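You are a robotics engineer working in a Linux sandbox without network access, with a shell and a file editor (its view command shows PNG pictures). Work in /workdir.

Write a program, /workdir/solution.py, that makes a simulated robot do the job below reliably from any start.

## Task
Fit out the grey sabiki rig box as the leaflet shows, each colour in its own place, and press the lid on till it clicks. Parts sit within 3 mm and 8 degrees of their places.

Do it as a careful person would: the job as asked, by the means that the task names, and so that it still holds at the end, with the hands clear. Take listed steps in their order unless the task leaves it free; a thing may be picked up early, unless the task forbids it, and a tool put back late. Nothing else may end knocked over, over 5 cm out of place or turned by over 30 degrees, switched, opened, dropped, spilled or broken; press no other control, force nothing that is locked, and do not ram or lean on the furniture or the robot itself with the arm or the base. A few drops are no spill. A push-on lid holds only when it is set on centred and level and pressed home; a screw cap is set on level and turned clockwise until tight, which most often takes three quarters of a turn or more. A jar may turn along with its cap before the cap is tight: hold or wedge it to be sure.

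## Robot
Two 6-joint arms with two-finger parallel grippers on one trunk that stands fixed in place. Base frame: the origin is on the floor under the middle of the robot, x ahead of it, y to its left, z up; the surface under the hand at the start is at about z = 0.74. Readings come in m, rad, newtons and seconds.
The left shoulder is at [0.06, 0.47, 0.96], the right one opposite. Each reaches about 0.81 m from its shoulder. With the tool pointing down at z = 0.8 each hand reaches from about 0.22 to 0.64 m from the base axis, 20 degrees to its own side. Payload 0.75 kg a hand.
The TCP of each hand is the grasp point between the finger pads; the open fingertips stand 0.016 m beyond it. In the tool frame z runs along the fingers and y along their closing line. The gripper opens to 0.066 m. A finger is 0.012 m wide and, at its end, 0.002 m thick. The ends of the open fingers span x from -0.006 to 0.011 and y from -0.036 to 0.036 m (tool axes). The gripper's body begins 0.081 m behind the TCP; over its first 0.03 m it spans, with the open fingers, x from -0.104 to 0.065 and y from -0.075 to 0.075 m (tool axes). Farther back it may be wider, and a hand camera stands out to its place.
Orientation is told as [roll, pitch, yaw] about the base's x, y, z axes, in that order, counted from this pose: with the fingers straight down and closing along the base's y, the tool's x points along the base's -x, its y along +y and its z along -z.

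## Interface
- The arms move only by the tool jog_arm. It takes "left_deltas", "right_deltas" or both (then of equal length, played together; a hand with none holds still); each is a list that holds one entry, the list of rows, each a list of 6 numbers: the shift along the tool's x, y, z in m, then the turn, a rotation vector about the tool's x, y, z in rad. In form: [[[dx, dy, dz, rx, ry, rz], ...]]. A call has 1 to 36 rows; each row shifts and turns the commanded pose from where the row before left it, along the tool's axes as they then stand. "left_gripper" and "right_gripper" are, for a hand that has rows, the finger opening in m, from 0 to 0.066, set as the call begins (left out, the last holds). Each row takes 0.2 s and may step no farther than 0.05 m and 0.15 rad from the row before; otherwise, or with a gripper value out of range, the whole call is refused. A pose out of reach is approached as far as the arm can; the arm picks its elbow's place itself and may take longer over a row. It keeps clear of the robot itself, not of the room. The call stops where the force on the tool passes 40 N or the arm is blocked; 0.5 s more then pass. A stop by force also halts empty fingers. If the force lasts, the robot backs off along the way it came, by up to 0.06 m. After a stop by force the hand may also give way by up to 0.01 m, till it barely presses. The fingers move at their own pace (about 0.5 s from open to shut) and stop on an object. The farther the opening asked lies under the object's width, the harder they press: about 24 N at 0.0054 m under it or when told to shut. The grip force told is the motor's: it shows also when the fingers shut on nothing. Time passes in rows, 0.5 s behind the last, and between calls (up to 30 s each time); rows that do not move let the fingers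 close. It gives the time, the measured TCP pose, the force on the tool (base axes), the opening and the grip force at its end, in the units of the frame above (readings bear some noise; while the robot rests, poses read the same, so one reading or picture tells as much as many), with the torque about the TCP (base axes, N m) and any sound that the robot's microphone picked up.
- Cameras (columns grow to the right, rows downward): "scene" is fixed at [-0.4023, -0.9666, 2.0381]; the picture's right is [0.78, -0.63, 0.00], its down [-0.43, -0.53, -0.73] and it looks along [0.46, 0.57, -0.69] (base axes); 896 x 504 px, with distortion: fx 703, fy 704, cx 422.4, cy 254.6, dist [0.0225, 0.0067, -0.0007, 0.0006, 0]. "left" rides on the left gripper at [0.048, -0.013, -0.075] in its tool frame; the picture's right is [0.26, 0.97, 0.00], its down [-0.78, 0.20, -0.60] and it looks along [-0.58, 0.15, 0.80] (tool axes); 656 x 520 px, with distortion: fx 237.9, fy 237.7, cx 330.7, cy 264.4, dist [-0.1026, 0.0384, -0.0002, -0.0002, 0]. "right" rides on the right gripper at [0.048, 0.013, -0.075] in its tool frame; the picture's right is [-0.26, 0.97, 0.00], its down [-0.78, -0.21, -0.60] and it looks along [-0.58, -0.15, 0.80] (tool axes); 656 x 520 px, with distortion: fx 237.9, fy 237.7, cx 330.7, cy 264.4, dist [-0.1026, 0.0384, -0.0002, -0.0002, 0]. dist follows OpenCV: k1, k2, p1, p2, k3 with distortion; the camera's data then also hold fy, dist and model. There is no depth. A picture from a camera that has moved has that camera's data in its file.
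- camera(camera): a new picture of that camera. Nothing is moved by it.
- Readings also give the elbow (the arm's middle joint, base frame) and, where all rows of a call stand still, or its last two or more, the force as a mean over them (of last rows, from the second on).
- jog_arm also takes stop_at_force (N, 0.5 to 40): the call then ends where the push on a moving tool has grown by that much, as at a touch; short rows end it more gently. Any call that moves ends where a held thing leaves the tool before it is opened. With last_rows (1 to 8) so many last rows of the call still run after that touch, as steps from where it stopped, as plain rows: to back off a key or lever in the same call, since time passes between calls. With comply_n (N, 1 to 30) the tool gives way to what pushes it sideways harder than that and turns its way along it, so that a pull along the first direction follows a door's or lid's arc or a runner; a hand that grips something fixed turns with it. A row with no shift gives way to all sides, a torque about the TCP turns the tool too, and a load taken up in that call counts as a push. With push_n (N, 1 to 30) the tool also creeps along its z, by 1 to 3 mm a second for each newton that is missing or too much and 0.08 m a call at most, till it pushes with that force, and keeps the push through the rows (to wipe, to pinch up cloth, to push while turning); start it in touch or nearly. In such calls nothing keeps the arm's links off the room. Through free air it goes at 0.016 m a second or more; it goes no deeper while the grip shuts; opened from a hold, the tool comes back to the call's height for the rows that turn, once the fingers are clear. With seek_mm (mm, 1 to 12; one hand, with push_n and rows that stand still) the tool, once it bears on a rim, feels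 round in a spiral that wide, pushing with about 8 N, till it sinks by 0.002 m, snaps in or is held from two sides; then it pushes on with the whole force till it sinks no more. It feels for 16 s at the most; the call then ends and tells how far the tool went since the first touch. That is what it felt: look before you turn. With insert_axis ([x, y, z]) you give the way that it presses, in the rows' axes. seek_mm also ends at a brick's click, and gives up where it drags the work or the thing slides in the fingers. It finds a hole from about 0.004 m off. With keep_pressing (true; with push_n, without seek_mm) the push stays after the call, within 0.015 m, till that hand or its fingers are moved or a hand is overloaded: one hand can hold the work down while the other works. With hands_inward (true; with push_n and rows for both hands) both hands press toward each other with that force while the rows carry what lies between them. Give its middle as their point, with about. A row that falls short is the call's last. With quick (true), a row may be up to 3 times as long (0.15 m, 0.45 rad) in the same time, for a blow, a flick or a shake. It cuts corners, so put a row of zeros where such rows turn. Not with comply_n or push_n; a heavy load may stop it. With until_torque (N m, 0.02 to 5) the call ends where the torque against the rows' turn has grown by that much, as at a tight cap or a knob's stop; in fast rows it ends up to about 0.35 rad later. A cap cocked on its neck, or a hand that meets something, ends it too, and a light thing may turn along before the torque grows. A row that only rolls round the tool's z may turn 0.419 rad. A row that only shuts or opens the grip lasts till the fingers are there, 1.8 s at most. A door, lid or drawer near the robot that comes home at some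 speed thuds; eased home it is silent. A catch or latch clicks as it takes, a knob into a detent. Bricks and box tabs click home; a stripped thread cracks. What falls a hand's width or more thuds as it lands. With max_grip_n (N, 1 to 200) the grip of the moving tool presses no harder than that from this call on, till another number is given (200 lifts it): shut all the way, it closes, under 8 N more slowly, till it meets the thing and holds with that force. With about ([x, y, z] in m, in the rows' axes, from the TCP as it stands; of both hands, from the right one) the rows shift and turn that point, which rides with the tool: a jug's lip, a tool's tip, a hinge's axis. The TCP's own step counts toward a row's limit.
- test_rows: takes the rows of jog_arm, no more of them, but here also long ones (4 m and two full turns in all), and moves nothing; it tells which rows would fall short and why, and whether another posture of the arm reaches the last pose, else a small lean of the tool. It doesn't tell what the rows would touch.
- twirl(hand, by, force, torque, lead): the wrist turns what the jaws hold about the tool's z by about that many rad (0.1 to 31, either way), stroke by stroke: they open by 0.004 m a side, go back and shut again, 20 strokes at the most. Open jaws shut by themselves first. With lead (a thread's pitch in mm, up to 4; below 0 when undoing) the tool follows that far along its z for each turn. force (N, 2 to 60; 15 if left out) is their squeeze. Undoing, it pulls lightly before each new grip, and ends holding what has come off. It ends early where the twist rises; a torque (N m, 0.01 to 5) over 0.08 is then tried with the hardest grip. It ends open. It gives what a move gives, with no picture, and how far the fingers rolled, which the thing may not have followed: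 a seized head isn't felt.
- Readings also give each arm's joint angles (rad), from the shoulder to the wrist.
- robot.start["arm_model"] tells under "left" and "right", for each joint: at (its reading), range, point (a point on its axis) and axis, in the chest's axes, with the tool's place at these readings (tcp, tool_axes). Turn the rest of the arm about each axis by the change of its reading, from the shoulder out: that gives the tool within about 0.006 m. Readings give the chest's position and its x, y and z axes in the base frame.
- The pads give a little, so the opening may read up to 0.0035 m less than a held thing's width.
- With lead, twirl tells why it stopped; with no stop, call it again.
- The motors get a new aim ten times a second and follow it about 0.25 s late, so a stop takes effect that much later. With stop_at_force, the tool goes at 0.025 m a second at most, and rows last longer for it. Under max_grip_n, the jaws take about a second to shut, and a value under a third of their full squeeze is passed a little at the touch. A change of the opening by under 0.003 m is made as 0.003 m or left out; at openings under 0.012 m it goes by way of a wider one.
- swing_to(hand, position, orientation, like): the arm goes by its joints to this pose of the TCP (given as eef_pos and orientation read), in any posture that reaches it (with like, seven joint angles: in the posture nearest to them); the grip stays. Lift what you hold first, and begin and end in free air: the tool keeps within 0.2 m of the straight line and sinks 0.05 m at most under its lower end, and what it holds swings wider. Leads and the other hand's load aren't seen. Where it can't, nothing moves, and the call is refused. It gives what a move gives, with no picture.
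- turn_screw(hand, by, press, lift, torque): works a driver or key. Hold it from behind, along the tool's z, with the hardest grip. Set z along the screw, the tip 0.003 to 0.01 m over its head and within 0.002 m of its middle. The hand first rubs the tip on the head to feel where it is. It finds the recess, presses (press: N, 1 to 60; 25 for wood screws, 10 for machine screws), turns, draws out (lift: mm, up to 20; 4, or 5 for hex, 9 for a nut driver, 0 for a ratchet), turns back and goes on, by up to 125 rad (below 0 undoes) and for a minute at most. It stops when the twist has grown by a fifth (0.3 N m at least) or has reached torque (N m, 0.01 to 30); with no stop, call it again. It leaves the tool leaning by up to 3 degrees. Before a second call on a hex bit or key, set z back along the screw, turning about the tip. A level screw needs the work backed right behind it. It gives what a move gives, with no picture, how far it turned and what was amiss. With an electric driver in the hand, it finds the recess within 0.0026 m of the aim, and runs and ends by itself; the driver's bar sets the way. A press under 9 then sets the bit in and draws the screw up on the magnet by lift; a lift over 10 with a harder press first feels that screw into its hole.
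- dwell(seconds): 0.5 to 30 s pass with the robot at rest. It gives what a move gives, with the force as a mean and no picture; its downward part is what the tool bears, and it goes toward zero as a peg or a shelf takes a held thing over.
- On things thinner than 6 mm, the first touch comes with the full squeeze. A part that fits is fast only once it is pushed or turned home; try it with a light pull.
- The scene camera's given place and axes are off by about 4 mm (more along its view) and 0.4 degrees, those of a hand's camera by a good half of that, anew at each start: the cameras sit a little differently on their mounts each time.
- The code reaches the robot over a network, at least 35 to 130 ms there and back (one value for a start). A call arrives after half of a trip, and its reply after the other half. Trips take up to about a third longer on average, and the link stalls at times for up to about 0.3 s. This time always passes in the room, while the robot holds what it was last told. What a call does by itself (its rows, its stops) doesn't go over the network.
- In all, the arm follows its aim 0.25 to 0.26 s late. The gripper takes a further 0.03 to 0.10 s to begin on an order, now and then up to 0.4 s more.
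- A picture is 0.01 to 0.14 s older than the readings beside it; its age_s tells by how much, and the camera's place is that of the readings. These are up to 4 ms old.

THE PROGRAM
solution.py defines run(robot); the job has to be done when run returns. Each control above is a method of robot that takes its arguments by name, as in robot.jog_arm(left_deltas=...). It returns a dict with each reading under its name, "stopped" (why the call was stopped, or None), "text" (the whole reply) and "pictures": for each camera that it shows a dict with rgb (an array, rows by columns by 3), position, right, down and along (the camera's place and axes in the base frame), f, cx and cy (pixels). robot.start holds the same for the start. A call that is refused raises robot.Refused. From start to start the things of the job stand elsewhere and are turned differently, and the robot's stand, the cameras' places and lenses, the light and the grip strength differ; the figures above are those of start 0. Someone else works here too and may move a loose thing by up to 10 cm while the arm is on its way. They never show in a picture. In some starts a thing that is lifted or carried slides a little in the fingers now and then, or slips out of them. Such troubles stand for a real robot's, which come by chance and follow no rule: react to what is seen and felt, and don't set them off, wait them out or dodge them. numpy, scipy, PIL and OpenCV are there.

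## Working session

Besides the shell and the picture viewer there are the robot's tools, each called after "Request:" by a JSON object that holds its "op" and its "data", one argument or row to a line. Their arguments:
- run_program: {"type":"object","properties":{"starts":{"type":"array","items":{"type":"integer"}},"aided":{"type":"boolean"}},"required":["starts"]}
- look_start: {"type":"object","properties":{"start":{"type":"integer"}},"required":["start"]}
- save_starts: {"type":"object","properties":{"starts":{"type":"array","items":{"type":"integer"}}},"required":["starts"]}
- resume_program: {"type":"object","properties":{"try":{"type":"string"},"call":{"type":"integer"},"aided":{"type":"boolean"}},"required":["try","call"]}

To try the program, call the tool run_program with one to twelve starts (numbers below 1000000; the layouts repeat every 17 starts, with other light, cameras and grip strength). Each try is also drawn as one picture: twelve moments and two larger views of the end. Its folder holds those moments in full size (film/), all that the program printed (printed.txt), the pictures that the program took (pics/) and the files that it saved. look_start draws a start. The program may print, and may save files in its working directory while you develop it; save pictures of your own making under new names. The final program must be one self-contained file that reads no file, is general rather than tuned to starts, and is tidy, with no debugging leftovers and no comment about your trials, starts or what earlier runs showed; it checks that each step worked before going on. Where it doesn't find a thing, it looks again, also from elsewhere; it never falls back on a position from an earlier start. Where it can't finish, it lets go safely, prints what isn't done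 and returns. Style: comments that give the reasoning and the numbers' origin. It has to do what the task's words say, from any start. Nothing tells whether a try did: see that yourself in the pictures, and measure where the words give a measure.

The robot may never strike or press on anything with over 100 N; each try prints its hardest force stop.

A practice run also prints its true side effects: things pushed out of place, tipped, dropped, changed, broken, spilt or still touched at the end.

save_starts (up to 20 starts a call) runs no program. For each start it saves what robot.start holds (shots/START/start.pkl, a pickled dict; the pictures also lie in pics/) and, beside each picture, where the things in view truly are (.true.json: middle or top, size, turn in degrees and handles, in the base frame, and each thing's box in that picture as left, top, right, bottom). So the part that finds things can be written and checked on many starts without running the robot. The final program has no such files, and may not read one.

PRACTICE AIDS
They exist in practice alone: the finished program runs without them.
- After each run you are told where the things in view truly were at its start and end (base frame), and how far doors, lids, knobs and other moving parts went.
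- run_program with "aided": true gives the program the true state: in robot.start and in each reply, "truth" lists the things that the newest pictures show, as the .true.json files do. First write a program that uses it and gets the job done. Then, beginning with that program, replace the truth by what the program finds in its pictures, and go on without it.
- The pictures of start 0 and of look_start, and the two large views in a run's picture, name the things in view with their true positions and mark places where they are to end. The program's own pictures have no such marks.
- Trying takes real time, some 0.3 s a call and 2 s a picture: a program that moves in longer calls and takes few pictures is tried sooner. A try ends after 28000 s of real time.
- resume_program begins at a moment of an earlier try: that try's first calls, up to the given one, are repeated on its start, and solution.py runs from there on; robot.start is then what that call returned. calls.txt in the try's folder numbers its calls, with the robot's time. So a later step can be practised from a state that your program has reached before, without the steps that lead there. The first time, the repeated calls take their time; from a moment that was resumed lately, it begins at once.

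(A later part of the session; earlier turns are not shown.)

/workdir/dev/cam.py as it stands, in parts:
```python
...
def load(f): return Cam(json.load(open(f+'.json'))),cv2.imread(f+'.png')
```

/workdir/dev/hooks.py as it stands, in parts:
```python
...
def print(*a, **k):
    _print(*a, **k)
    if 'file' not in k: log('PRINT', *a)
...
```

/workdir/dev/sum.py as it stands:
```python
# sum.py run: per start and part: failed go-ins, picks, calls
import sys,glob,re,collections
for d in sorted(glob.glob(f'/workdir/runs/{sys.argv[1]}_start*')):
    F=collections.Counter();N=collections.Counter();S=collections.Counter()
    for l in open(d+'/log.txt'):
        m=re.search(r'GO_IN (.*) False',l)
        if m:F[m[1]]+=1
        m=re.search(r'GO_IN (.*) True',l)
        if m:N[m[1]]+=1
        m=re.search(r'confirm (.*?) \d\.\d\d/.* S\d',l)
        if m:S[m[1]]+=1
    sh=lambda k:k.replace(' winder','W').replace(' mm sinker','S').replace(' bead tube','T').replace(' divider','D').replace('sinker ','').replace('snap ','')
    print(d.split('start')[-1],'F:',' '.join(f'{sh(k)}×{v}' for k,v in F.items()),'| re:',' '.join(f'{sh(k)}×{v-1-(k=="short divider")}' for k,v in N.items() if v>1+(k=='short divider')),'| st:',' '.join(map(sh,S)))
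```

View /workdir/runs/027_start186/film.png

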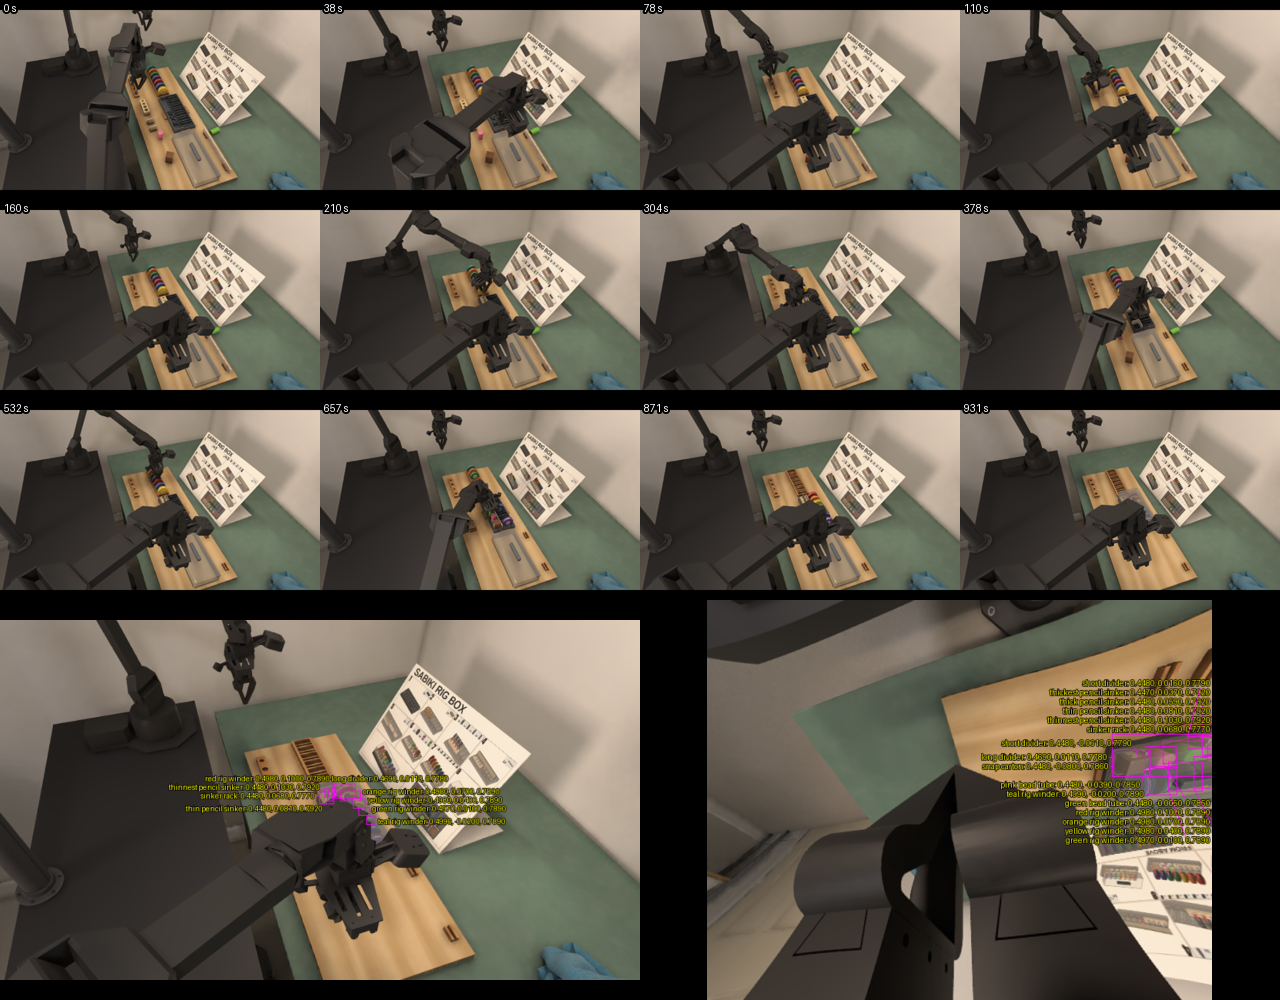

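Request:
{"op": "run_program", "data": {
  "starts": [198,199,200,201,202,203,204,205,206,207,208,209]
}}

```text
start 198: the program ran to its end; ended at 723 s after 309 calls; force stops 0; side effects: none; picture: runs/028_start198/film.png
truly, at the start (base frame, m): sinker rack middle [0.319, 0.053, 0.773], turned 6.0 degrees; thinnest pencil sinker middle [0.325, 0.24, 0.783], turned -90.0 degrees; thin pencil sinker middle [0.325, 0.32, 0.783], turned -90.0 degrees; thick pencil sinker middle [0.325, 0.2, 0.783], turned -90.0 degrees; thickest pencil sinker middle [0.325, 0.28, 0.783], turned -90.0 degrees; long divider middle [0.56, -0.24, 0.774], turned -90.0 degrees; short divider middle [0.34, -0.01, 0.775], turned -90.0 degrees; short divider middle [0.34, -0.055, 0.775], turned -90.0 degrees; green bead tube middle [0.335, -0.19, 0.781], turned -90.0 degrees; pink bead tube middle [0.352, -0.087, 0.781], turned -23.0 degrees; snap carton middle [0.352, -0.253, 0.782], turned -58.0 degrees; red rig winder middle [0.465, 0.229, 0.784], turned 0.0 degrees; orange rig winder middle [0.465, 0.331, 0.784], turned 0.0 degrees; yellow rig winder middle [0.465, 0.161, 0.784], turned 0.0 degrees; green rig winder middle [0.465, 0.297, 0.784], turned 0.0 degrees; teal rig winder middle [0.465, 0.365, 0.784], turned 0.0 degrees
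truly, at the end (base frame, m): sinker rack middle [0.447, 0.069, 0.777], turned -90.0 degrees; thinnest pencil sinker middle [0.447, 0.104, 0.792], turned -90.0 degrees; thin pencil sinker middle [0.447, 0.082, 0.792], turned -92.0 degrees; thick pencil sinker middle [0.447, 0.06, 0.792], turned -90.0 degrees; thickest pencil sinker middle [0.447, 0.038, 0.792], turned -89.0 degrees; long divider middle [0.468, 0.012, 0.778], turned -90.0 degrees; short divider middle [0.447, 0.017, 0.779], turned -90.0 degrees; short divider middle [0.447, -0.06, 0.779], turned -90.0 degrees; green bead tube middle [0.448, -0.004, 0.785], turned 106.0 degrees; pink bead tube middle [0.448, -0.037, 0.785], turned -8.0 degrees; snap carton middle [0.447, -0.079, 0.786], turned -90.0 degrees; red rig winder middle [0.498, 0.102, 0.789], turned -179.0 degrees; orange rig winder middle [0.5, 0.072, 0.789], turned -180.0 degrees; yellow rig winder middle [0.499, 0.042, 0.789], turned -180.0 degrees; green rig winder middle [0.498, 0.011, 0.789], turned -180.0 degrees; teal rig winder middle [0.5, -0.018, 0.789], turned 0.0 degrees
The box is fitted out and shut.

start 199: the program ran to its end; ended at 796 s after 344 calls; force stops 0; side effects: none; picture: runs/028_start199/film.png
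truly, at the start (base frame, m): sinker rack middle [0.381, 0.059, 0.773], turned -68.0 degrees; thinnest pencil sinker middle [0.325, 0.24, 0.783], turned -90.0 degrees; thin pencil sinker middle [0.325, 0.32, 0.783], turned -90.0 degrees; thick pencil sinker middle [0.325, 0.2, 0.783], turned -90.0 degrees; thickest pencil sinker middle [0.325, 0.28, 0.783], turned -90.0 degrees; long divider middle [0.56, -0.24, 0.774], turned -90.0 degrees; short divider middle [0.34, -0.01, 0.775], turned -90.0 degrees; short divider middle [0.34, -0.055, 0.775], turned -90.0 degrees; green bead tube middle [0.353, -0.224, 0.781], turned 72.0 degrees; pink bead tube middle [0.372, -0.124, 0.781], turned -136.0 degrees; snap carton middle [0.567, -0.047, 0.782], turned -13.0 degrees; red rig winder middle [0.465, 0.229, 0.784], turned 0.0 degrees; orange rig winder middle [0.465, 0.331, 0.784], turned 0.0 degrees; yellow rig winder middle [0.465, 0.161, 0.784], turned 0.0 degrees; green rig winder middle [0.465, 0.297, 0.784], turned 0.0 degrees; teal rig winder middle [0.465, 0.365, 0.784], turned 0.0 degrees
truly, at the end (base frame, m): sinker rack middle [0.447, 0.069, 0.777], turned -90.0 degrees; thinnest pencil sinker middle [0.447, 0.103, 0.792], turned -91.0 degrees; thin pencil sinker middle [0.447, 0.081, 0.792], turned -90.0 degrees; thick pencil sinker middle [0.447, 0.059, 0.792], turned -90.0 degrees; thickest pencil sinker middle [0.447, 0.037, 0.792], turned -91.0 degrees; long divider middle [0.467, 0.01, 0.778], turned -90.0 degrees; short divider middle [0.447, 0.016, 0.779], turned -90.0 degrees; short divider middle [0.447, -0.061, 0.779], turned -90.0 degrees; green bead tube middle [0.447, -0.005, 0.785], turned 74.0 degrees; pink bead tube middle [0.447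, -0.038, 0.785], turned -119.0 degrees; snap carton middle [0.447, -0.08, 0.786], turned 90.0 degrees; red rig winder middle [0.498, 0.1, 0.789], turned 180.0 degrees; orange rig winder middle [0.498, 0.071, 0.789], turned 180.0 degrees; yellow rig winder middle [0.498, 0.041, 0.789], turned 180.0 degrees; green rig winder middle [0.499, 0.01, 0.789], turned 180.0 degrees; teal rig winder middle [0.498, -0.02, 0.789], turned 0.0 degrees
The box is fitted out and shut.

start 200: the program ran to its end; ended at 820 s after 338 calls; force stops 0; side effects: none; picture: runs/028_start200/film.png
truly, at the start (base frame, m): sinker rack middle [0.34, 0.085, 0.773], turned -90.0 degrees; thinnest pencil sinker middle [0.325, 0.24, 0.783], turned -90.0 degrees; thin pencil sinker middle [0.325, 0.32, 0.783], turned -90.0 degrees; thick pencil sinker middle [0.325, 0.2, 0.783], turned -90.0 degrees; thickest pencil sinker middle [0.325, 0.28, 0.783], turned -90.0 degrees; long divider middle [0.56, -0.24, 0.774], turned -90.0 degrees; short divider middle [0.34, -0.01, 0.775], turned -90.0 degrees; short divider middle [0.34, -0.055, 0.775], turned -90.0 degrees; green bead tube middle [0.364, -0.159, 0.781], turned 25.0 degrees; pink bead tube middle [0.388, 0.063, 0.781], turned -6.0 degrees; snap carton middle [0.365, -0.268, 0.782], turned 59.0 degrees; red rig winder middle [0.465, 0.229, 0.784], turned 0.0 degrees; orange rig winder middle [0.465, 0.331, 0.784], turned 0.0 degrees; yellow rig winder middle [0.465, 0.161, 0.784], turned 0.0 degrees; green rig winder middle [0.465, 0.297, 0.784], turned 0.0 degrees; teal rig winder middle [0.465, 0.365, 0.784], turned 0.0 degrees
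truly, at the end (base frame, m): sinker rack middle [0.448, 0.068, 0.777], turned -90.0 degrees; thinnest pencil sinker middle [0.449, 0.102, 0.792], turned -92.0 degrees; thin pencil sinker middle [0.448, 0.08, 0.792], turned -91.0 degrees; thick pencil sinker middle [0.448, 0.059, 0.792], turned -90.0 degrees; thickest pencil sinker middle [0.448, 0.037, 0.792], turned -90.0 degrees; long divider middle [0.469, 0.011, 0.778], turned -90.0 degrees; short divider middle [0.448, 0.017, 0.779], turned -90.0 degrees; short divider middle [0.448, -0.06, 0.779], turned -90.0 degrees; green bead tube middle [0.448, -0.005, 0.785], turned -108.0 degrees; pink bead tube middle [0.448, -0.038, 0.785], turned -3.0 degrees; snap carton middle [0.448, -0.079, 0.786], turned 90.0 degrees; red rig winder middle [0.498, 0.1, 0.789], turned -179.0 degrees; orange rig winder middle [0.497, 0.071, 0.788], turned -1.0 degrees; yellow rig winder middle [0.499, 0.04, 0.789], turned -180.0 degrees; green rig winder middle [0.499, 0.011, 0.789], turned 0.0 degrees; teal rig winder middle [0.498, -0.02, 0.789], turned 0.0 degrees
The box is fitted out and shut.

start 201: the program ran to its end; ended at 1028 s after 433 calls; force stops 0; side effects: none; picture: runs/028_start201/film.png
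truly, at the start (base frame, m): sinker rack middle [0.34, 0.085, 0.773], turned -90.0 degrees; thinnest pencil sinker middle [0.325, 0.24, 0.783], turned -90.0 degrees; thin pencil sinker middle [0.325, 0.32, 0.783], turned -90.0 degrees; thick pencil sinker middle [0.325, 0.2, 0.783], turned -90.0 degrees; thickest pencil sinker middle [0.325, 0.28, 0.783], turned -90.0 degrees; long divider middle [0.56, -0.24, 0.774], turned -90.0 degrees; short divider middle [0.34, -0.01, 0.775], turned -90.0 degrees; short divider middle [0.34, -0.055, 0.775], turned -90.0 degrees; green bead tube middle [0.335, -0.133, 0.781], turned 31.0 degrees; pink bead tube middle [0.384, 0.087, 0.781], turned 61.0 degrees; snap carton middle [0.341, -0.087, 0.782], turned 94.0 degrees; red rig winder middle [0.465, 0.229, 0.784], turned 0.0 degrees; orange rig winder middle [0.465, 0.331, 0.784], turned 0.0 degrees; yellow rig winder middle [0.465, 0.161, 0.784], turned 0.0 degrees; green rig winder middle [0.465, 0.297, 0.784], turned 0.0 degrees; teal rig winder middle [0.465, 0.365, 0.784], turned 0.0 degrees
truly, at the end (base frame, m): sinker rack middle [0.448, 0.069, 0.777], turned -90.0 degrees; thinnest pencil sinker middle [0.448, 0.104, 0.792], turned -91.0 degrees; thin pencil sinker middle [0.448, 0.082, 0.792], turned -92.0 degrees; thick pencil sinker middle [0.448, 0.06, 0.792], turned -90.0 degrees; thickest pencil sinker middle [0.448, 0.038, 0.792], turned -90.0 degrees; long divider middle [0.469, 0.011, 0.778], turned -90.0 degrees; short divider middle [0.449, 0.017, 0.779], turned -90.0 degrees; short divider middle [0.449, -0.06, 0.779], turned -90.0 degrees; green bead tube middle [0.449, -0.005, 0.785], turned -135.0 degrees; pink bead tube middle [0.449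, -0.038, 0.785], turned -55.0 degrees; snap carton middle [0.448, -0.079, 0.786], turned 90.0 degrees; red rig winder middle [0.5, 0.101, 0.789], turned -1.0 degrees; orange rig winder middle [0.5, 0.071, 0.789], turned -1.0 degrees; yellow rig winder middle [0.5, 0.041, 0.789], turned 0.0 degrees; green rig winder middle [0.501, 0.011, 0.789], turned -1.0 degrees; teal rig winder middle [0.501, -0.019, 0.789], turned 0.0 degrees
The box is fitted out and shut.

start 202: the program ran to its end; ended at 750 s after 313 calls; force stops 0; side effects: none; picture: runs/028_start202/film.png
truly, at the start (base frame, m): sinker rack middle [0.39, 0.135, 0.773], turned -90.0 degrees; thinnest pencil sinker middle [0.375, 0.29, 0.783], turned -90.0 degrees; thin pencil sinker middle [0.375, 0.37, 0.783], turned -90.0 degrees; thick pencil sinker middle [0.375, 0.25, 0.783], turned -90.0 degrees; thickest pencil sinker middle [0.375, 0.33, 0.783], turned -90.0 degrees; long divider middle [0.61, -0.19, 0.774], turned -90.0 degrees; short divider middle [0.39, 0.04, 0.775], turned -90.0 degrees; short divider middle [0.39, -0.005, 0.775], turned -90.0 degrees; green bead tube middle [0.419, -0.093, 0.781], turned -19.0 degrees; pink bead tube middle [0.447, 0.073, 0.781], turned 91.0 degrees; snap carton middle [0.418, -0.145, 0.782], turned -167.0 degrees; red rig winder middle [0.515, 0.279, 0.784], turned 0.0 degrees; orange rig winder middle [0.515, 0.381, 0.784], turned 0.0 degrees; yellow rig winder middle [0.515, 0.211, 0.784], turned 0.0 degrees; green rig winder middle [0.515, 0.347, 0.784], turned 0.0 degrees; teal rig winder middle [0.515, 0.415, 0.784], turned 0.0 degrees
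truly, at the end (base frame, m): sinker rack middle [0.498, 0.118, 0.777], turned -90.0 degrees; thinnest pencil sinker middle [0.498, 0.153, 0.792], turned -94.0 degrees; thin pencil sinker middle [0.499, 0.131, 0.792], turned -89.0 degrees; thick pencil sinker middle [0.498, 0.109, 0.792], turned -89.0 degrees; thickest pencil sinker middle [0.498, 0.087, 0.792], turned -90.0 degrees; long divider middle [0.519, 0.061, 0.778], turned -90.0 degrees; short divider middle [0.499, 0.066, 0.779], turned -90.0 degrees; short divider middle [0.499, -0.01, 0.779], turned -90.0 degrees; green bead tube middle [0.499, 0.045, 0.785], turned -72.0 degrees; pink bead tube middle [0.499, 0.011, 0.785], turned -26.0 degrees; snap carton middle [0.498, -0.03, 0.786], turned 91.0 degrees; red rig winder middle [0.55, 0.15, 0.789], turned -180.0 degrees; orange rig winder middle [0.549, 0.12, 0.789], turned -180.0 degrees; yellow rig winder middle [0.547, 0.09, 0.788], turned -1.0 degrees; green rig winder middle [0.55, 0.06, 0.789], turned 0.0 degrees; teal rig winder middle [0.552, 0.03, 0.789], turned 0.0 degrees
The box is fitted out and shut.

start 203: the program ran to its end; ended at 820 s after 342 calls; force stops 0; side effects: none; picture: runs/028_start203/film.png
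truly, at the start (base frame, m): sinker rack middle [0.34, 0.085, 0.773], turned -90.0 degrees; thinnest pencil sinker middle [0.325, 0.24, 0.783], turned -90.0 degrees; thin pencil sinker middle [0.325, 0.32, 0.783], turned -90.0 degrees; thick pencil sinker middle [0.325, 0.2, 0.783], turned -90.0 degrees; thickest pencil sinker middle [0.325, 0.28, 0.783], turned -90.0 degrees; long divider middle [0.56, -0.24, 0.774], turned -90.0 degrees; short divider middle [0.34, -0.01, 0.775], turned -90.0 degrees; short divider middle [0.34, -0.055, 0.775], turned -90.0 degrees; green bead tube middle [0.615, -0.144, 0.751], turned 100.0 degrees; pink bead tube middle [0.358, -0.108, 0.781], turned 129.0 degrees; snap carton middle [0.356, -0.222, 0.782], turned -123.0 degrees; red rig winder middle [0.465, 0.229, 0.784], turned 0.0 degrees; orange rig winder middle [0.465, 0.331, 0.784], turned 0.0 degrees; yellow rig winder middle [0.465, 0.161, 0.784], turned 0.0 degrees; green rig winder middle [0.465, 0.297, 0.784], turned 0.0 degrees; teal rig winder middle [0.465, 0.365, 0.784], turned 0.0 degrees
truly, at the end (base frame, m): sinker rack middle [0.448, 0.069, 0.777], turned -90.0 degrees; thinnest pencil sinker middle [0.448, 0.104, 0.792], turned -91.0 degrees; thin pencil sinker middle [0.448, 0.082, 0.792], turned -90.0 degrees; thick pencil sinker middle [0.448, 0.06, 0.792], turned -89.0 degrees; thickest pencil sinker middle [0.448, 0.037, 0.792], turned -90.0 degrees; long divider middle [0.469, 0.011, 0.778], turned -90.0 degrees; short divider middle [0.448, 0.016, 0.779], turned -90.0 degrees; short divider middle [0.448, -0.059, 0.779], turned -90.0 degrees; green bead tube middle [0.448, -0.005, 0.785], turned 110.0 degrees; pink bead tube middle [0.449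, -0.038, 0.785], turned 143.0 degrees; snap carton middle [0.448, -0.079, 0.786], turned -90.0 degrees; red rig winder middle [0.499, 0.102, 0.789], turned -2.0 degrees; orange rig winder middle [0.499, 0.071, 0.789], turned -4.0 degrees; yellow rig winder middle [0.501, 0.041, 0.789], turned -2.0 degrees; green rig winder middle [0.5, 0.011, 0.789], turned -1.0 degrees; teal rig winder middle [0.499, -0.019, 0.789], turned 0.0 degrees
green bead tube: it does not go in as it is held
The box is fitted out and shut.

start 204: the program ran to its end; ended at 818 s after 346 calls; force stops 0; side effects: none; picture: runs/028_start204/film.png
truly, at the start (base frame, m): sinker rack middle [0.323, 0.031, 0.773], turned 87.0 degrees; thinnest pencil sinker middle [0.325, 0.19, 0.783], turned -90.0 degrees; thin pencil sinker middle [0.325, 0.27, 0.783], turned -90.0 degrees; thick pencil sinker middle [0.325, 0.15, 0.783], turned -90.0 degrees; thickest pencil sinker middle [0.325, 0.23, 0.783], turned -90.0 degrees; long divider middle [0.56, -0.29, 0.774], turned -90.0 degrees; short divider middle [0.34, -0.06, 0.775], turned -90.0 degrees; short divider middle [0.34, -0.105, 0.775], turned -90.0 degrees; green bead tube middle [0.562, -0.157, 0.781], turned 79.0 degrees; pink bead tube middle [0.343, -0.268, 0.781], turned -171.0 degrees; snap carton middle [0.64, -0.294, 0.754], turned 102.0 degrees; red rig winder middle [0.465, 0.179, 0.784], turned 0.0 degrees; orange rig winder middle [0.465, 0.281, 0.784], turned 0.0 degrees; yellow rig winder middle [0.465, 0.111, 0.784], turned 0.0 degrees; green rig winder middle [0.465, 0.247, 0.784], turned 0.0 degrees; teal rig winder middle [0.465, 0.315, 0.784], turned 0.0 degrees
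truly, at the end (base frame, m): sinker rack middle [0.448, 0.019, 0.777], turned -89.0 degrees; thinnest pencil sinker middle [0.448, 0.053, 0.792], turned -90.0 degrees; thin pencil sinker middle [0.448, 0.031, 0.792], turned -89.0 degrees; thick pencil sinker middle [0.448, 0.009, 0.792], turned -92.0 degrees; thickest pencil sinker middle [0.449, -0.013, 0.792], turned -88.0 degrees; long divider middle [0.468, -0.039, 0.778], turned -90.0 degrees; short divider middle [0.448, -0.034, 0.779], turned -90.0 degrees; short divider middle [0.448, -0.11, 0.779], turned -90.0 degrees; green bead tube middle [0.448, -0.056, 0.785], turned 110.0 degrees; pink bead tube middle [0.448, -0.088, 0.785], turned -156.0 degrees; snap carton middle [0.448, -0.129, 0.786], turned 91.0 degrees; red rig winder middle [0.5, 0.051, 0.789], turned -179.0 degrees; orange rig winder middle [0.5, 0.021, 0.789], turned -179.0 degrees; yellow rig winder middle [0.5, -0.009, 0.789], turned -179.0 degrees; green rig winder middle [0.501, -0.04, 0.788], turned 0.0 degrees; teal rig winder middle [0.499, -0.069, 0.789], turned -179.0 degrees
The box is fitted out and shut.

start 205: the program ran to its end; ended at 621 s after 273 calls; force stops 0; side effects: none; picture: runs/028_start205/film.png
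truly, at the start (base frame, m): sinker rack middle [0.34, 0.135, 0.773], turned -90.0 degrees; thinnest pencil sinker middle [0.325, 0.29, 0.783], turned -90.0 degrees; thin pencil sinker middle [0.325, 0.37, 0.783], turned -90.0 degrees; thick pencil sinker middle [0.325, 0.25, 0.783], turned -90.0 degrees; thickest pencil sinker middle [0.325, 0.33, 0.783], turned -90.0 degrees; long divider middle [0.56, -0.19, 0.774], turned -90.0 degrees; short divider middle [0.34, 0.04, 0.775], turned -90.0 degrees; short divider middle [0.34, -0.005, 0.775], turned -90.0 degrees; green bead tube middle [0.318, -0.162, 0.781], turned -38.0 degrees; pink bead tube middle [0.372, -0.164, 0.781], turned -87.0 degrees; snap carton middle [0.567, -0.044, 0.782], turned -113.0 degrees; red rig winder middle [0.465, 0.279, 0.784], turned 0.0 degrees; orange rig winder middle [0.465, 0.381, 0.784], turned 0.0 degrees; yellow rig winder middle [0.465, 0.211, 0.784], turned 0.0 degrees; green rig winder middle [0.465, 0.347, 0.784], turned 0.0 degrees; teal rig winder middle [0.465, 0.415, 0.784], turned 0.0 degrees
truly, at the end (base frame, m): sinker rack middle [0.447, 0.119, 0.777], turned -90.0 degrees; thinnest pencil sinker middle [0.447, 0.154, 0.792], turned -92.0 degrees; thin pencil sinker middle [0.447, 0.132, 0.792], turned -91.0 degrees; thick pencil sinker middle [0.447, 0.11, 0.792], turned -89.0 degrees; thickest pencil sinker middle [0.447, 0.088, 0.792], turned -90.0 degrees; long divider middle [0.468, 0.061, 0.778], turned -90.0 degrees; short divider middle [0.447, 0.066, 0.779], turned -90.0 degrees; short divider middle [0.447, -0.011, 0.779], turned -90.0 degrees; green bead tube middle [0.447, 0.045, 0.785], turned 156.0 degrees; pink bead tube middle [0.448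, 0.012, 0.785], turned 154.0 degrees; snap carton middle [0.448, -0.029, 0.786], turned -90.0 degrees; red rig winder middle [0.498, 0.151, 0.789], turned 180.0 degrees; orange rig winder middle [0.497, 0.121, 0.789], turned -180.0 degrees; yellow rig winder middle [0.497, 0.091, 0.789], turned 180.0 degrees; green rig winder middle [0.498, 0.061, 0.789], turned 180.0 degrees; teal rig winder middle [0.498, 0.031, 0.789], turned 180.0 degrees
The box is fitted out and shut.

start 206: the program ran to its end; ended at 741 s after 312 calls; force stops 0; side effects: none; picture: runs/028_start206/film.png
truly, at the start (base frame, m): sinker rack middle [0.328, 0.04, 0.773], turned -24.0 degrees; thinnest pencil sinker middle [0.325, 0.24, 0.783], turned -90.0 degrees; thin pencil sinker middle [0.325, 0.32, 0.783], turned -90.0 degrees; thick pencil sinker middle [0.325, 0.2, 0.783], turned -90.0 degrees; thickest pencil sinker middle [0.325, 0.28, 0.783], turned -90.0 degrees; long divider middle [0.56, -0.24, 0.774], turned -90.0 degrees; short divider middle [0.34, -0.01, 0.775], turned -90.0 degrees; short divider middle [0.34, -0.055, 0.775], turned -90.0 degrees; green bead tube middle [0.32, -0.171, 0.781], turned 0.0 degrees; pink bead tube middle [0.573, 0.06, 0.781], turned 85.0 degrees; snap carton middle [0.368, -0.157, 0.782], turned 12.0 degrees; red rig winder middle [0.465, 0.229, 0.784], turned 0.0 degrees; orange rig winder middle [0.465, 0.331, 0.784], turned 0.0 degrees; yellow rig winder middle [0.465, 0.161, 0.784], turned 0.0 degrees; green rig winder middle [0.465, 0.297, 0.784], turned 0.0 degrees; teal rig winder middle [0.465, 0.365, 0.784], turned 0.0 degrees
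truly, at the end (base frame, m): sinker rack middle [0.447, 0.069, 0.777], turned -90.0 degrees; thinnest pencil sinker middle [0.447, 0.103, 0.792], turned -90.0 degrees; thin pencil sinker middle [0.447, 0.082, 0.792], turned -90.0 degrees; thick pencil sinker middle [0.447, 0.06, 0.792], turned -90.0 degrees; thickest pencil sinker middle [0.447, 0.038, 0.792], turned -90.0 degrees; long divider middle [0.468, 0.011, 0.778], turned -90.0 degrees; short divider middle [0.447, 0.016, 0.779], turned -90.0 degrees; short divider middle [0.447, -0.06, 0.779], turned -90.0 degrees; green bead tube middle [0.448, -0.004, 0.785], turned -150.0 degrees; pink bead tube middle [0.448, -0.038, 0.785], turned 85.0 degrees; snap carton middle [0.447, -0.079, 0.786], turned 90.0 degrees; red rig winder middle [0.499, 0.101, 0.789], turned -180.0 degrees; orange rig winder middle [0.498, 0.071, 0.789], turned -180.0 degrees; yellow rig winder middle [0.498, 0.041, 0.789], turned 180.0 degrees; green rig winder middle [0.499, 0.011, 0.789], turned 180.0 degrees; teal rig winder middle [0.501, -0.019, 0.789], turned 0.0 degrees
The box is fitted out and shut.

start 207: the program ran to its end; ended at 835 s after 346 calls; force stops 0; side effects: none; picture: runs/028_start207/film.png
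truly, at the start (base frame, m): sinker rack middle [0.318, 0.052, 0.773], turned 171.0 degrees; thinnest pencil sinker middle [0.325, 0.24, 0.783], turned -90.0 degrees; thin pencil sinker middle [0.325, 0.32, 0.783], turned -90.0 degrees; thick pencil sinker middle [0.325, 0.2, 0.783], turned -90.0 degrees; thickest pencil sinker middle [0.325, 0.28, 0.783], turned -90.0 degrees; long divider middle [0.56, -0.24, 0.774], turned -90.0 degrees; short divider middle [0.34, -0.01, 0.775], turned -90.0 degrees; short divider middle [0.34, -0.055, 0.775], turned -90.0 degrees; green bead tube middle [0.615, -0.215, 0.751], turned 71.0 degrees; pink bead tube middle [0.388, -0.086, 0.781], turned 54.0 degrees; snap carton middle [0.33, -0.114, 0.782], turned -69.0 degrees; red rig winder middle [0.465, 0.229, 0.784], turned 0.0 degrees; orange rig winder middle [0.465, 0.331, 0.784], turned 0.0 degrees; yellow rig winder middle [0.465, 0.161, 0.784], turned 0.0 degrees; green rig winder middle [0.465, 0.297, 0.784], turned 0.0 degrees; teal rig winder middle [0.465, 0.365, 0.784], turned 0.0 degrees
truly, at the end (base frame, m): sinker rack middle [0.447, 0.069, 0.777], turned -90.0 degrees; thinnest pencil sinker middle [0.447, 0.104, 0.792], turned -90.0 degrees; thin pencil sinker middle [0.447, 0.082, 0.792], turned -91.0 degrees; thick pencil sinker middle [0.447, 0.06, 0.792], turned -90.0 degrees; thickest pencil sinker middle [0.447, 0.038, 0.792], turned -90.0 degrees; long divider middle [0.468, 0.011, 0.778], turned -90.0 degrees; short divider middle [0.448, 0.016, 0.779], turned -90.0 degrees; short divider middle [0.447, -0.06, 0.779], turned -90.0 degrees; green bead tube middle [0.448, -0.005, 0.785], turned 114.0 degrees; pink bead tube middle [0.448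, -0.037, 0.785], turned 61.0 degrees; snap carton middle [0.447, -0.079, 0.786], turned -90.0 degrees; red rig winder middle [0.498, 0.101, 0.789], turned -1.0 degrees; orange rig winder middle [0.498, 0.071, 0.789], turned 0.0 degrees; yellow rig winder middle [0.5, 0.041, 0.789], turned -180.0 degrees; green rig winder middle [0.499, 0.011, 0.789], turned -180.0 degrees; teal rig winder middle [0.5, -0.019, 0.789], turned 0.0 degrees
green bead tube: the fingers have no room around it
The box is fitted out and shut.

start 208: the program ran to its end; ended at 864 s after 366 calls; force stops 0; side effects: none; picture: runs/028_start208/film.png
truly, at the start (base frame, m): sinker rack middle [0.327, 0.063, 0.773], turned -177.0 degrees; thinnest pencil sinker middle [0.325, 0.24, 0.783], turned -90.0 degrees; thin pencil sinker middle [0.325, 0.32, 0.783], turned -90.0 degrees; thick pencil sinker middle [0.325, 0.2, 0.783], turned -90.0 degrees; thickest pencil sinker middle [0.325, 0.28, 0.783], turned -90.0 degrees; long divider middle [0.56, -0.24, 0.774], turned -90.0 degrees; short divider middle [0.34, -0.01, 0.775], turned -90.0 degrees; short divider middle [0.34, -0.055, 0.775], turned -90.0 degrees; green bead tube middle [0.611, -0.258, 0.763], turned -140.0 degrees; pink bead tube middle [0.61, -0.077, 0.751], turned -72.0 degrees; snap carton middle [0.316, -0.241, 0.782], turned -24.0 degrees; red rig winder middle [0.465, 0.229, 0.784], turned 0.0 degrees; orange rig winder middle [0.465, 0.331, 0.784], turned 0.0 degrees; yellow rig winder middle [0.465, 0.161, 0.784], turned 0.0 degrees; green rig winder middle [0.465, 0.297, 0.784], turned 0.0 degrees; teal rig winder middle [0.465, 0.365, 0.784], turned 0.0 degrees
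truly, at the end (base frame, m): sinker rack middle [0.448, 0.069, 0.777], turned -90.0 degrees; thinnest pencil sinker middle [0.448, 0.104, 0.792], turned -101.0 degrees; thin pencil sinker middle [0.447, 0.082, 0.792], turned -89.0 degrees; thick pencil sinker middle [0.448, 0.06, 0.792], turned -90.0 degrees; thickest pencil sinker middle [0.448, 0.038, 0.792], turned -90.0 degrees; long divider middle [0.469, 0.012, 0.778], turned -90.0 degrees; short divider middle [0.448, 0.016, 0.779], turned -90.0 degrees; short divider middle [0.448, -0.06, 0.779], turned -90.0 degrees; green bead tube middle [0.449, -0.005, 0.785], turned -94.0 degrees; pink bead tube middle [0.448, -0.038, 0.785], turned -4.0 degrees; snap carton middle [0.448, -0.079, 0.786], turned 90.0 degrees; red rig winder middle [0.499, 0.101, 0.789], turned -179.0 degrees; orange rig winder middle [0.498, 0.072, 0.789], turned -179.0 degrees; yellow rig winder middle [0.499, 0.041, 0.789], turned -179.0 degrees; green rig winder middle [0.499, 0.011, 0.789], turned -179.0 degrees; teal rig winder middle [0.499, -0.018, 0.789], turned 0.0 degrees
10 mm sinker: it slipped out of the fingers
snap carton: it slipped out of the fingers
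The box is fitted out and shut.

start 209: the program ran to its end; ended at 766 s after 320 calls; force stops 0; side effects: none; picture: runs/028_start209/film.png
truly, at the start (base frame, m): sinker rack middle [0.34, 0.085, 0.773], turned -90.0 degrees; thinnest pencil sinker middle [0.325, 0.24, 0.783], turned -90.0 degrees; thin pencil sinker middle [0.325, 0.32, 0.783], turned -90.0 degrees; thick pencil sinker middle [0.325, 0.2, 0.783], turned -90.0 degrees; thickest pencil sinker middle [0.325, 0.28, 0.783], turned -90.0 degrees; long divider middle [0.56, -0.24, 0.774], turned -90.0 degrees; short divider middle [0.34, -0.01, 0.775], turned -90.0 degrees; short divider middle [0.34, -0.055, 0.775], turned -90.0 degrees; green bead tube middle [0.58, -0.009, 0.781], turned -176.0 degrees; pink bead tube middle [0.392, -0.046, 0.781], turned -4.0 degrees; snap carton middle [0.353, -0.179, 0.782], turned -116.0 degrees; red rig winder middle [0.465, 0.229, 0.784], turned 0.0 degrees; orange rig winder middle [0.465, 0.331, 0.784], turned 0.0 degrees; yellow rig winder middle [0.465, 0.161, 0.784], turned 0.0 degrees; green rig winder middle [0.465, 0.297, 0.784], turned 0.0 degrees; teal rig winder middle [0.465, 0.365, 0.784], turned 0.0 degrees
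truly, at the end (base frame, m): sinker rack middle [0.448, 0.068, 0.777], turned -90.0 degrees; thinnest pencil sinker middle [0.448, 0.103, 0.792], turned -91.0 degrees; thin pencil sinker middle [0.448, 0.081, 0.792], turned -91.0 degrees; thick pencil sinker middle [0.447, 0.059, 0.792], turned -91.0 degrees; thickest pencil sinker middle [0.448, 0.037, 0.792], turned -91.0 degrees; long divider middle [0.468, 0.011, 0.778], turned -90.0 degrees; short divider middle [0.447, 0.016, 0.779], turned -90.0 degrees; short divider middle [0.448, -0.061, 0.779], turned -90.0 degrees; green bead tube middle [0.448, -0.006, 0.785], turned -135.0 degrees; pink bead tube middle [0.447, -0.039, 0.785], turned -1.0 degrees; snap carton middle [0.448, -0.08, 0.786], turned -90.0 degrees; red rig winder middle [0.499, 0.1, 0.789], turned 180.0 degrees; orange rig winder middle [0.499, 0.07, 0.788], turned -1.0 degrees; yellow rig winder middle [0.499, 0.04, 0.789], turned 180.0 degrees; green rig winder middle [0.5, 0.011, 0.789], turned -180.0 degrees; teal rig winder middle [0.499, -0.019, 0.789], turned 0.0 degrees
The box is fitted out and shut.
```

```bash
cd /workdir; ls start0 start0/pics shots/0 shots/0/pics; python3 - <<'E'
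import json,glob
for f in glob.glob('/workdir/shots/0/pics/*.true.json'):
    d=json.load(open(f));print(f,list(d.keys()),[t['name'] for t in d['things']][-5:])
    for t in d['things']:
        if 'red' in t['name']:print(t)
E
python3 dev/sum.py 028; ls runs/028_start202; ls runs/028_start202/film
```

```text
shots/0:
pics
start.pkl

shots/0/pics:
000_left.json
000_left.png
000_left.true.json
000_right.json
000_right.png
000_right.true.json
000_scene.json
000_scene.png
000_scene.true.json

start0:
pics

start0/pics:
000_left.json
000_left.png
000_right.json
000_right.png
000_scene.json
000_scene.png
/workdir/shots/0/pics/000_scene.true.json ['time_s', 'things'] ['red rig winder', 'orange rig winder', 'yellow rig winder', 'green rig winder', 'teal rig winder']
{'name': 'red rig winder', 'centre': [0.465, 0.179, 0.784], 'size': [0.053, 0.053, 0.015], 'yaw': 0.0, 'tilt': 90, 'foot_top_z': [0.758, 0.811], 'box': [391, 220, 410, 239]}
/workdir/shots/0/pics/000_right.true.json ['time_s', 'things'] ['red rig winder', 'orange rig winder', 'yellow rig winder', 'green rig winder', 'teal rig winder']
{'name': 'red rig winder', 'centre': [0.465, 0.179, 0.784], 'size': [0.053, 0.053, 0.015], 'yaw': 0.0, 'tilt': 90, 'foot_top_z': [0.758, 0.811], 'box': [536, 170, 569, 200]}
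/workdir/shots/0/pics/000_left.true.json ['time_s', 'things'] ['red rig winder', 'orange rig winder', 'yellow rig winder', 'green rig winder', 'teal rig winder']
{'name': 'red rig winder', 'centre': [0.465, 0.179, 0.784], 'size': [0.053, 0.053, 0.015], 'yaw': 0.0, 'tilt': 90, 'foot_top_z': [0.758, 0.811], 'box': [273, 171, 291, 216]}
198 F: longD×1 | re: purpleW×1 | st: 
199 F:  | re: carton×1 purpleW×1 blueW×1 | st: 
200 F:  | re: purpleW×1 blueW×1 | st: shortD carton
201 F: longD×8 lid×1 | re: longD×1 purpleW×1 blueW×1 | st: tealW
202 F:  | re: purpleW×1 | st: 
203 F: 10S×1 | re: purpleW×1 blueW×1 | st: 
204 F:  | re: carton×1 purpleW×1 blueW×1 tealW×1 | st: 
205 F:  | re:  | st: 
206 F: blueW×1 | re: purpleW×1 | st: 
207 F: lid×2 | re: greenT×1 purpleW×1 | st: pinkT
208 F:  | re: pinkT×1 purpleW×1 | st: 
209 F: lid×1 | re: purpleW×1 | st: 
calls.txt
film
film.png
log.txt
pics
printed.txt
rec.pkl
solution.py
00_0s.png
01_32s.png
02_58s.png
03_102s.png
04_140s.png
05_182s.png
06_229s.png
07_291s.png
08_371s.png
09_517s.png
10_641s.png
11_750s.png
```

View /workdir/start0/pics/000_right.png

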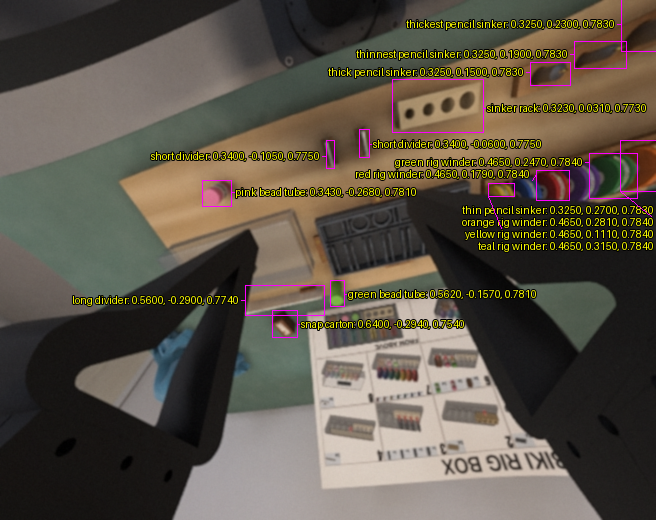

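```bash
cd /workdir; grep -nE "long divider|PASS|passes|miss" runs/028_start201/log.txt | cut -c1-200 | sed -E 's/  */ /g; s/-0\.0/0/g' | grep -v search | awk '/long divider/{f=1} f' | head -70
```

```text
157: 82 182.5 pick long divider ('right', 580, 3.0, 0)
163: 85 194.4 see long divider True 0.88/370 moved (0 0.5 0 | 0 0.5 0.1) at [ 80. -249.5 16. ] (2, 0.15)
167: 88 199.4 see long divider True 0.80/126 moved (-0.3 0 0 | -0.1 -0.5 -0.2) at [ 79.7 -249.5 15.9] (2, 0.15)
181: 95 214.7 passes (0.0 -0.9 22.5 | -2.8 0.0 0.0) True part off (-0.3 -1.4 19.8 | -2.9 0.1 -0.1)
183: 96 217.0 passes (0.0 2.2 19.5 | -2.8 0.0 0.0) True part off (2.7 1.7 22.0 | -2.8 -0.2 -0.5)
185: 97 220.6 passes (0.0 2.2 10.0 | -2.8 0.0 0.0) True part off (0.0 1.3 8.6 | -2.8 0.3 -0.4)
187: 98 222.3 passes (0.0 0.5 2.0 | 0.0 0.0 0.0) True part off (0.9 3.6 8.9 | -0.6 1.0 -0.1)
190: 100 227.5 passes (0.0 0.0 -0.5 | 0.0 0.0 0.0) False part off (2.6 3.6 8.9 | 0.3 0.7 -0.3)
192: 101 229.3 GO_IN long divider False height 0 final
201: 106 237.2 passes (0.0 -0.9 22.5 | -2.8 0.0 0.0) True part off (0 -0.5 21.9 | -2.6 0.2 -0.1)
203: 107 239.5 passes (0.0 2.2 19.5 | -2.8 0.0 0.0) True part off (2.0 1.7 20.8 | -3.0 0 -0.4)
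205: 108 243.2 passes (0.0 2.2 10.0 | -2.8 0.0 0.0) True part off (0.6 1.9 9.1 | -2.7 0.0 -0.2)
207: 109 244.8 passes (0.0 0.5 2.0 | 0.0 0.0 0.0) True part off (2.1 3.5 8.8 | -0.5 1.2 0.1)
210: 111 249.8 passes (0.0 0.0 -0.5 | 0.0 0.0 0.0) False part off (1.8 3.3 8.9 | -0.1 0.9 0.0)
212: 112 251.8 GO_IN long divider False height 0 final
218: 115 257.5 passes (0.0 -0.9 22.5 | -2.8 0.0 0.0) True part off (0.2 0.5 22.9 | -2.7 0.0 -0.1)
220: 116 259.7 passes (0.0 2.2 19.5 | -2.8 0.0 0.0) True part off (1.5 2.1 20.4 | -3.0 -0.1 -0.1)
222: 117 263.4 passes (0.0 2.2 10.0 | -2.8 0.0 0.0) True part off (0.6 3.5 9.5 | -2.5 0.1 -0.2)
224: 118 265.0 passes (0.0 0.5 2.0 | 0.0 0.0 0.0) True part off (1.7 3.7 9.0 | -0.8 1.2 0.2)
227: 120 269.9 passes (0.0 0.0 -0.5 | 0.0 0.0 0.0) False part off (2.3 5.1 8.6 | -0.3 0.9 0)
229: 121 272.1 GO_IN long divider False height 0 final
235: 124 277.8 passes (-1.3 -0.9 22.5 | -2.8 0.0 0.0) True part off (-2.0 -0.2 23.0 | -3.0 0.3 -0.4)
237: 125 280.0 passes (-1.3 2.2 19.5 | -2.8 0.0 0.0) True part off (-0.8 3.1 22.1 | -2.7 0.0 -0.1)
239: 126 283.7 passes (-1.3 2.2 10.0 | -2.8 0.0 0.0) True part off (0.7 1.6 10.3 | -2.7 0.1 -0.1)
241: 127 285.3 passes (-1.3 0.5 2.0 | 0.0 0.0 0.0) True part off (1.1 4.1 8.6 | -0.7 1.3 0.4)
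243: 128 286.6 passes (-1.3 0.0 -0.5 | 0.0 0.0 0.0) False part off (1.8 4.1 8.3 | -0.7 1.1 0.2)
245: 129 288.6 GO_IN long divider False height 0 final
251: 132 294.3 passes (0.0 0.4 22.5 | -2.8 0.0 0.0) True part off (0.3 0.5 21.5 | -3.0 0.3 -0.1)
253: 133 296.6 passes (0.0 3.5 19.5 | -2.8 0.0 0.0) True part off (1.0 3.5 21.2 | -3.1 -0.1 -0.2)
255: 134 300.2 passes (0.0 3.5 10.0 | -2.8 0.0 0.0) True part off (0.1 4.6 9.8 | -2.5 0.2 0.0)
257: 135 301.8 passes (0.0 1.8 2.0 | 0.0 0.0 0.0) True part off (1.4 5.8 8.9 | -0.8 1.2 0.3)
260: 137 306.8 passes (0.0 1.3 -0.5 | 0.0 0.0 0.0) False part off (2.1 5.5 8.1 | -0.5 1.5 0.3)
262: 138 308.8 GO_IN long divider False height 0 final
271: 143 316.8 passes (0 -2.2 22.5 | -2.8 0.0 0.0) True part off (-0.5 -2.4 18.6 | -2.8 0.4 -0.1)
273: 144 319.1 passes (0 0.9 19.5 | -2.8 0.0 0.0) True part off (0.9 0.8 20.3 | -3.0 0.1 0.1)
275: 145 322.7 passes (0 0.9 10.0 | -2.8 0.0 0.0) True part off (-1.3 3.1 11.1 | -2.6 0.3 -0.3)
277: 146 324.4 passes (0 -0.8 2.0 | 0.0 0.0 0.0) True part off (0.3 3.5 8.0 | -0.8 1.2 0.3)
280: 148 329.3 passes (0 -1.3 -0.5 | 0.0 0.0 0.0) False part off (1.6 4.0 8.3 | -0.3 1.2 0.1)
282: 149 331.4 GO_IN long divider False height 0 final
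291: 154 339.3 passes (1.3 -0.9 22.5 | -2.8 0.0 0.0) True part off (1.4 -2.1 19.0 | -2.9 0.3 -0.4)
293: 155 341.5 passes (1.3 2.2 19.5 | -2.8 0.0 0.0) True part off (2.7 3.0 20.1 | -2.8 -0.3 0.1)
295: 156 345.2 passes (1.3 2.2 10.0 | -2.8 0.0 0.0) True part off (1.6 2.7 9.5 | -2.5 0.3 -0.3)
297: 157 346.8 passes (1.3 0.5 2.0 | 0.0 0.0 0.0) True part off (1.9 4.2 8.3 | -0.6 1.1 -0.1)
299: 158 348.1 passes (1.3 0.0 -0.5 | 0.0 0.0 0.0) False part off (3.1 4.5 8.9 | 0 0.9 0.1)
301: 159 350.1 GO_IN long divider False height 0 final
308: 162 359.7 passes (0.0 0.0 7.5 | 0.0 0.0 0.0) True part off (0.7 0.4 9.1 | 0.1 -0.2 0.1)
311: 164 364.8 passes (0.0 0.0 -0.5 | 0.0 0.0 0.0) True part off (0.2 1.5 0.6 | -0.1 -0.2 0.4)
312: 164 364.8 GO_IN long divider True height 0 relay
315: 166 368.5 pick long divider ('right', 580, 3.0, 0)
319: 168 371.3 see long divider True 0.89/378 moved (0.2 1.6 0 | 0.0 0.1 0.1) at [ 80.2 -248.4 16. ] (2, 0.15)
323: 171 376.3 see long divider True 0.80/126 moved (0.1 0 0 | -0.1 0.3 -0.1) at [ 80.3 -248.4 15.9] (2, 0.15)
337: 178 391.2 passes (0.0 -0.9 22.5 | -2.8 0.0 0.0) True part off (2.3 -3.2 19.4 | -2.9 0.3 -0.5)
339: 179 393.6 passes (0.0 2.2 19.5 | -2.8 0.0 0.0) False part off (6.2 -2.6 18.9 | -3.2 -0.3 0)
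341: 180 395.0 GO_IN long divider False height 0 final
347: 183 400.8 passes (0.0 -0.9 22.5 | -2.8 0.0 0.0) True part off (-0.1 -2.6 19.2 | -3.3 0.1 -0.1)
349: 184 403.1 passes (0.0 2.2 19.5 | -2.8 0.0 0.0) True part off (2.1 0.7 20.9 | -2.9 -0.2 0.1)
351: 185 406.7 passes (0.0 2.2 10.0 | -2.8 0.0 0.0) True part off (0.6 0.1 4.3 | -3.1 0.3 -0.4)
353: 186 408.3 passes (0.0 0.5 2.0 | 0.0 0.0 0.0) True part off (0.3 0.6 0.3 | -1.6 1.5 0.2)
355: 187 409.6 passes (0.0 0.0 -0.5 | 0.0 0.0 0.0) True part off (0.5 0.8 1.0 | -1.5 1.4 0.2)
356: 187 409.6 GO_IN long divider True height 0 final
360: 190 413.1 confirm long divider 0.92/417 0.92/410 0.90/402 0.79/416 0.94/262 moved (-0.4 0.6 0 | -0.1 0.3 -0.1) (2, 0.15)
361: 190 413.1 == FIT long divider True (-0.4 0.6 0 | -0.1 0.3 -0.1)
379: 200 444.1 passes (1.5 -0.1 15.5 | 0.0 0.0 0.0) True part off (0.3 -0.1 14.3 | 0.2 0.1 -0.3)
381: 201 446.5 passes (-2.0 0.0 7.0 | 0.0 0.0 0.0) True part off (-0.3 0.5 6.7 | 0.0 0.0 0)
383: 202 448.5 passes (-2.0 0.0 -0.5 | 0.0 0.0 0.0) True part off (-0.7 -0.2 -0.2 | 0.0 -0.1 -0.1)
410: 218 488.1 passes (1.5 0.6 15.5 | 0.0 0.0 0.0) True part off (1.4 -0.3 14.3 | -0.1 0.1 -0.2)
412: 219 490.5 passes (-2.0 0.0 7.0 | 0.0 0.0 0.0) True part off (-1.1 -0.6 7.2 | 0.0 -0.1 -0.3)
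414: 220 492.6 passes (-2.0 0.0 -0.5 | 0.0 0.0 0.0) True part off (-0.4 -0.2 0.8 | 0.2 0.0 -0.3)
437: 231 517.3 passes (1.5 0.8 15.5 | 0.0 0.0 0.0) True part off (0 0.6 14.5 | -0.1 0 0.1)
439: 232 519.6 passes (-0.6 0.0 7.0 | 0.0 0.0 0.0) True part off (-1.5 0.6 6.9 | 0.1 0.1 0.0)
```

```bash
cd /workdir; ls tmp | tr '\n' ' ' | cut -c1-1500; echo; ls dev pics | head -60 | tr '\n' ' '; grep -rn "19\.5\|WINDER_X" dev/*.py tmp/*.py 2>/dev/null | cut -c1-160 | head
```

```text
a.png a.py a1.png a2.png a3.png a4.png b.png ba.pkl ba.py c.png c1.png c1.txt c2.png c2.txt col.py crops.py easels.pkl ed1.py edit.py ex.py explib.py f1.txt f2.txt fake fake.out found.pkl loadtest.py m4.txt m_left0.png m_left1.png m_left2.png m_right0.png m_right1.png m_right2.png m_scene0.png m_scene1.png m_scene2.png mont.py mv.py o1 o1.txt o16.txt o2 o2.txt o3 p1.py p10.py p11.py p12.py p2.py p24.py p26.py p3.py p4.py p5.py p6.py p7.py p8.py p9.py plan.txt rev.py s13 s16 scene_poses.pkl shade.py src_013 src_016 src_017 src_018 src_020 src_022 src_023 src_027 src_before_arm src_before_rewrite st.py st2.py survey.py t.py t1.py t10.py t11.py t12.py t13.py t14.py t2.py t20.py t21.py t22.py t23.pkl t23.py t24.py t25.py t26.py t27.py t28.py t3.py t4.py t5.py t6.py t7.py t8.py t9.py tab.py v.py z.py 

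dev: D.json armdata.py build.py cam.py conf.py dr.sh e1.py e2.py e3.py e4.py e5.py e6.py e7.py e8.py ed.py fake.py far.py fitD.py fitF.py gi.py hooks.py kin.py ld.sh lg.sh lib.py model0.py ortho.py ov.py pairs.py reg.py show.py sum.py tconf.py tconf.sh tf2.sh tfind.py tmc.py tplan.py util.py  pics: dev/e8.py:2:    ys,zs,xb={'A':(-0.9,(20.5,17.5),0),'B':(-0.9,(22.5,19.5),0),'C':(-0.2,(22.5,19.5),-0.5)}[v]
dev/fitF.py:3:F0=np.array([[17.3,-1,7.3,0,0,2.6,2.6],[-25,-16.9,16.4,4.5,4.5,19.5,19.5]],float)
tmp/p26.py:2:sub(P,'((-0.9, 28), (-0.9, 20.5), (2.2, 17.5), (2.2, 10))','((-0.9, 28), (-0.9, 22.5), (2.2, 19.5), (2.2, 10))')
```

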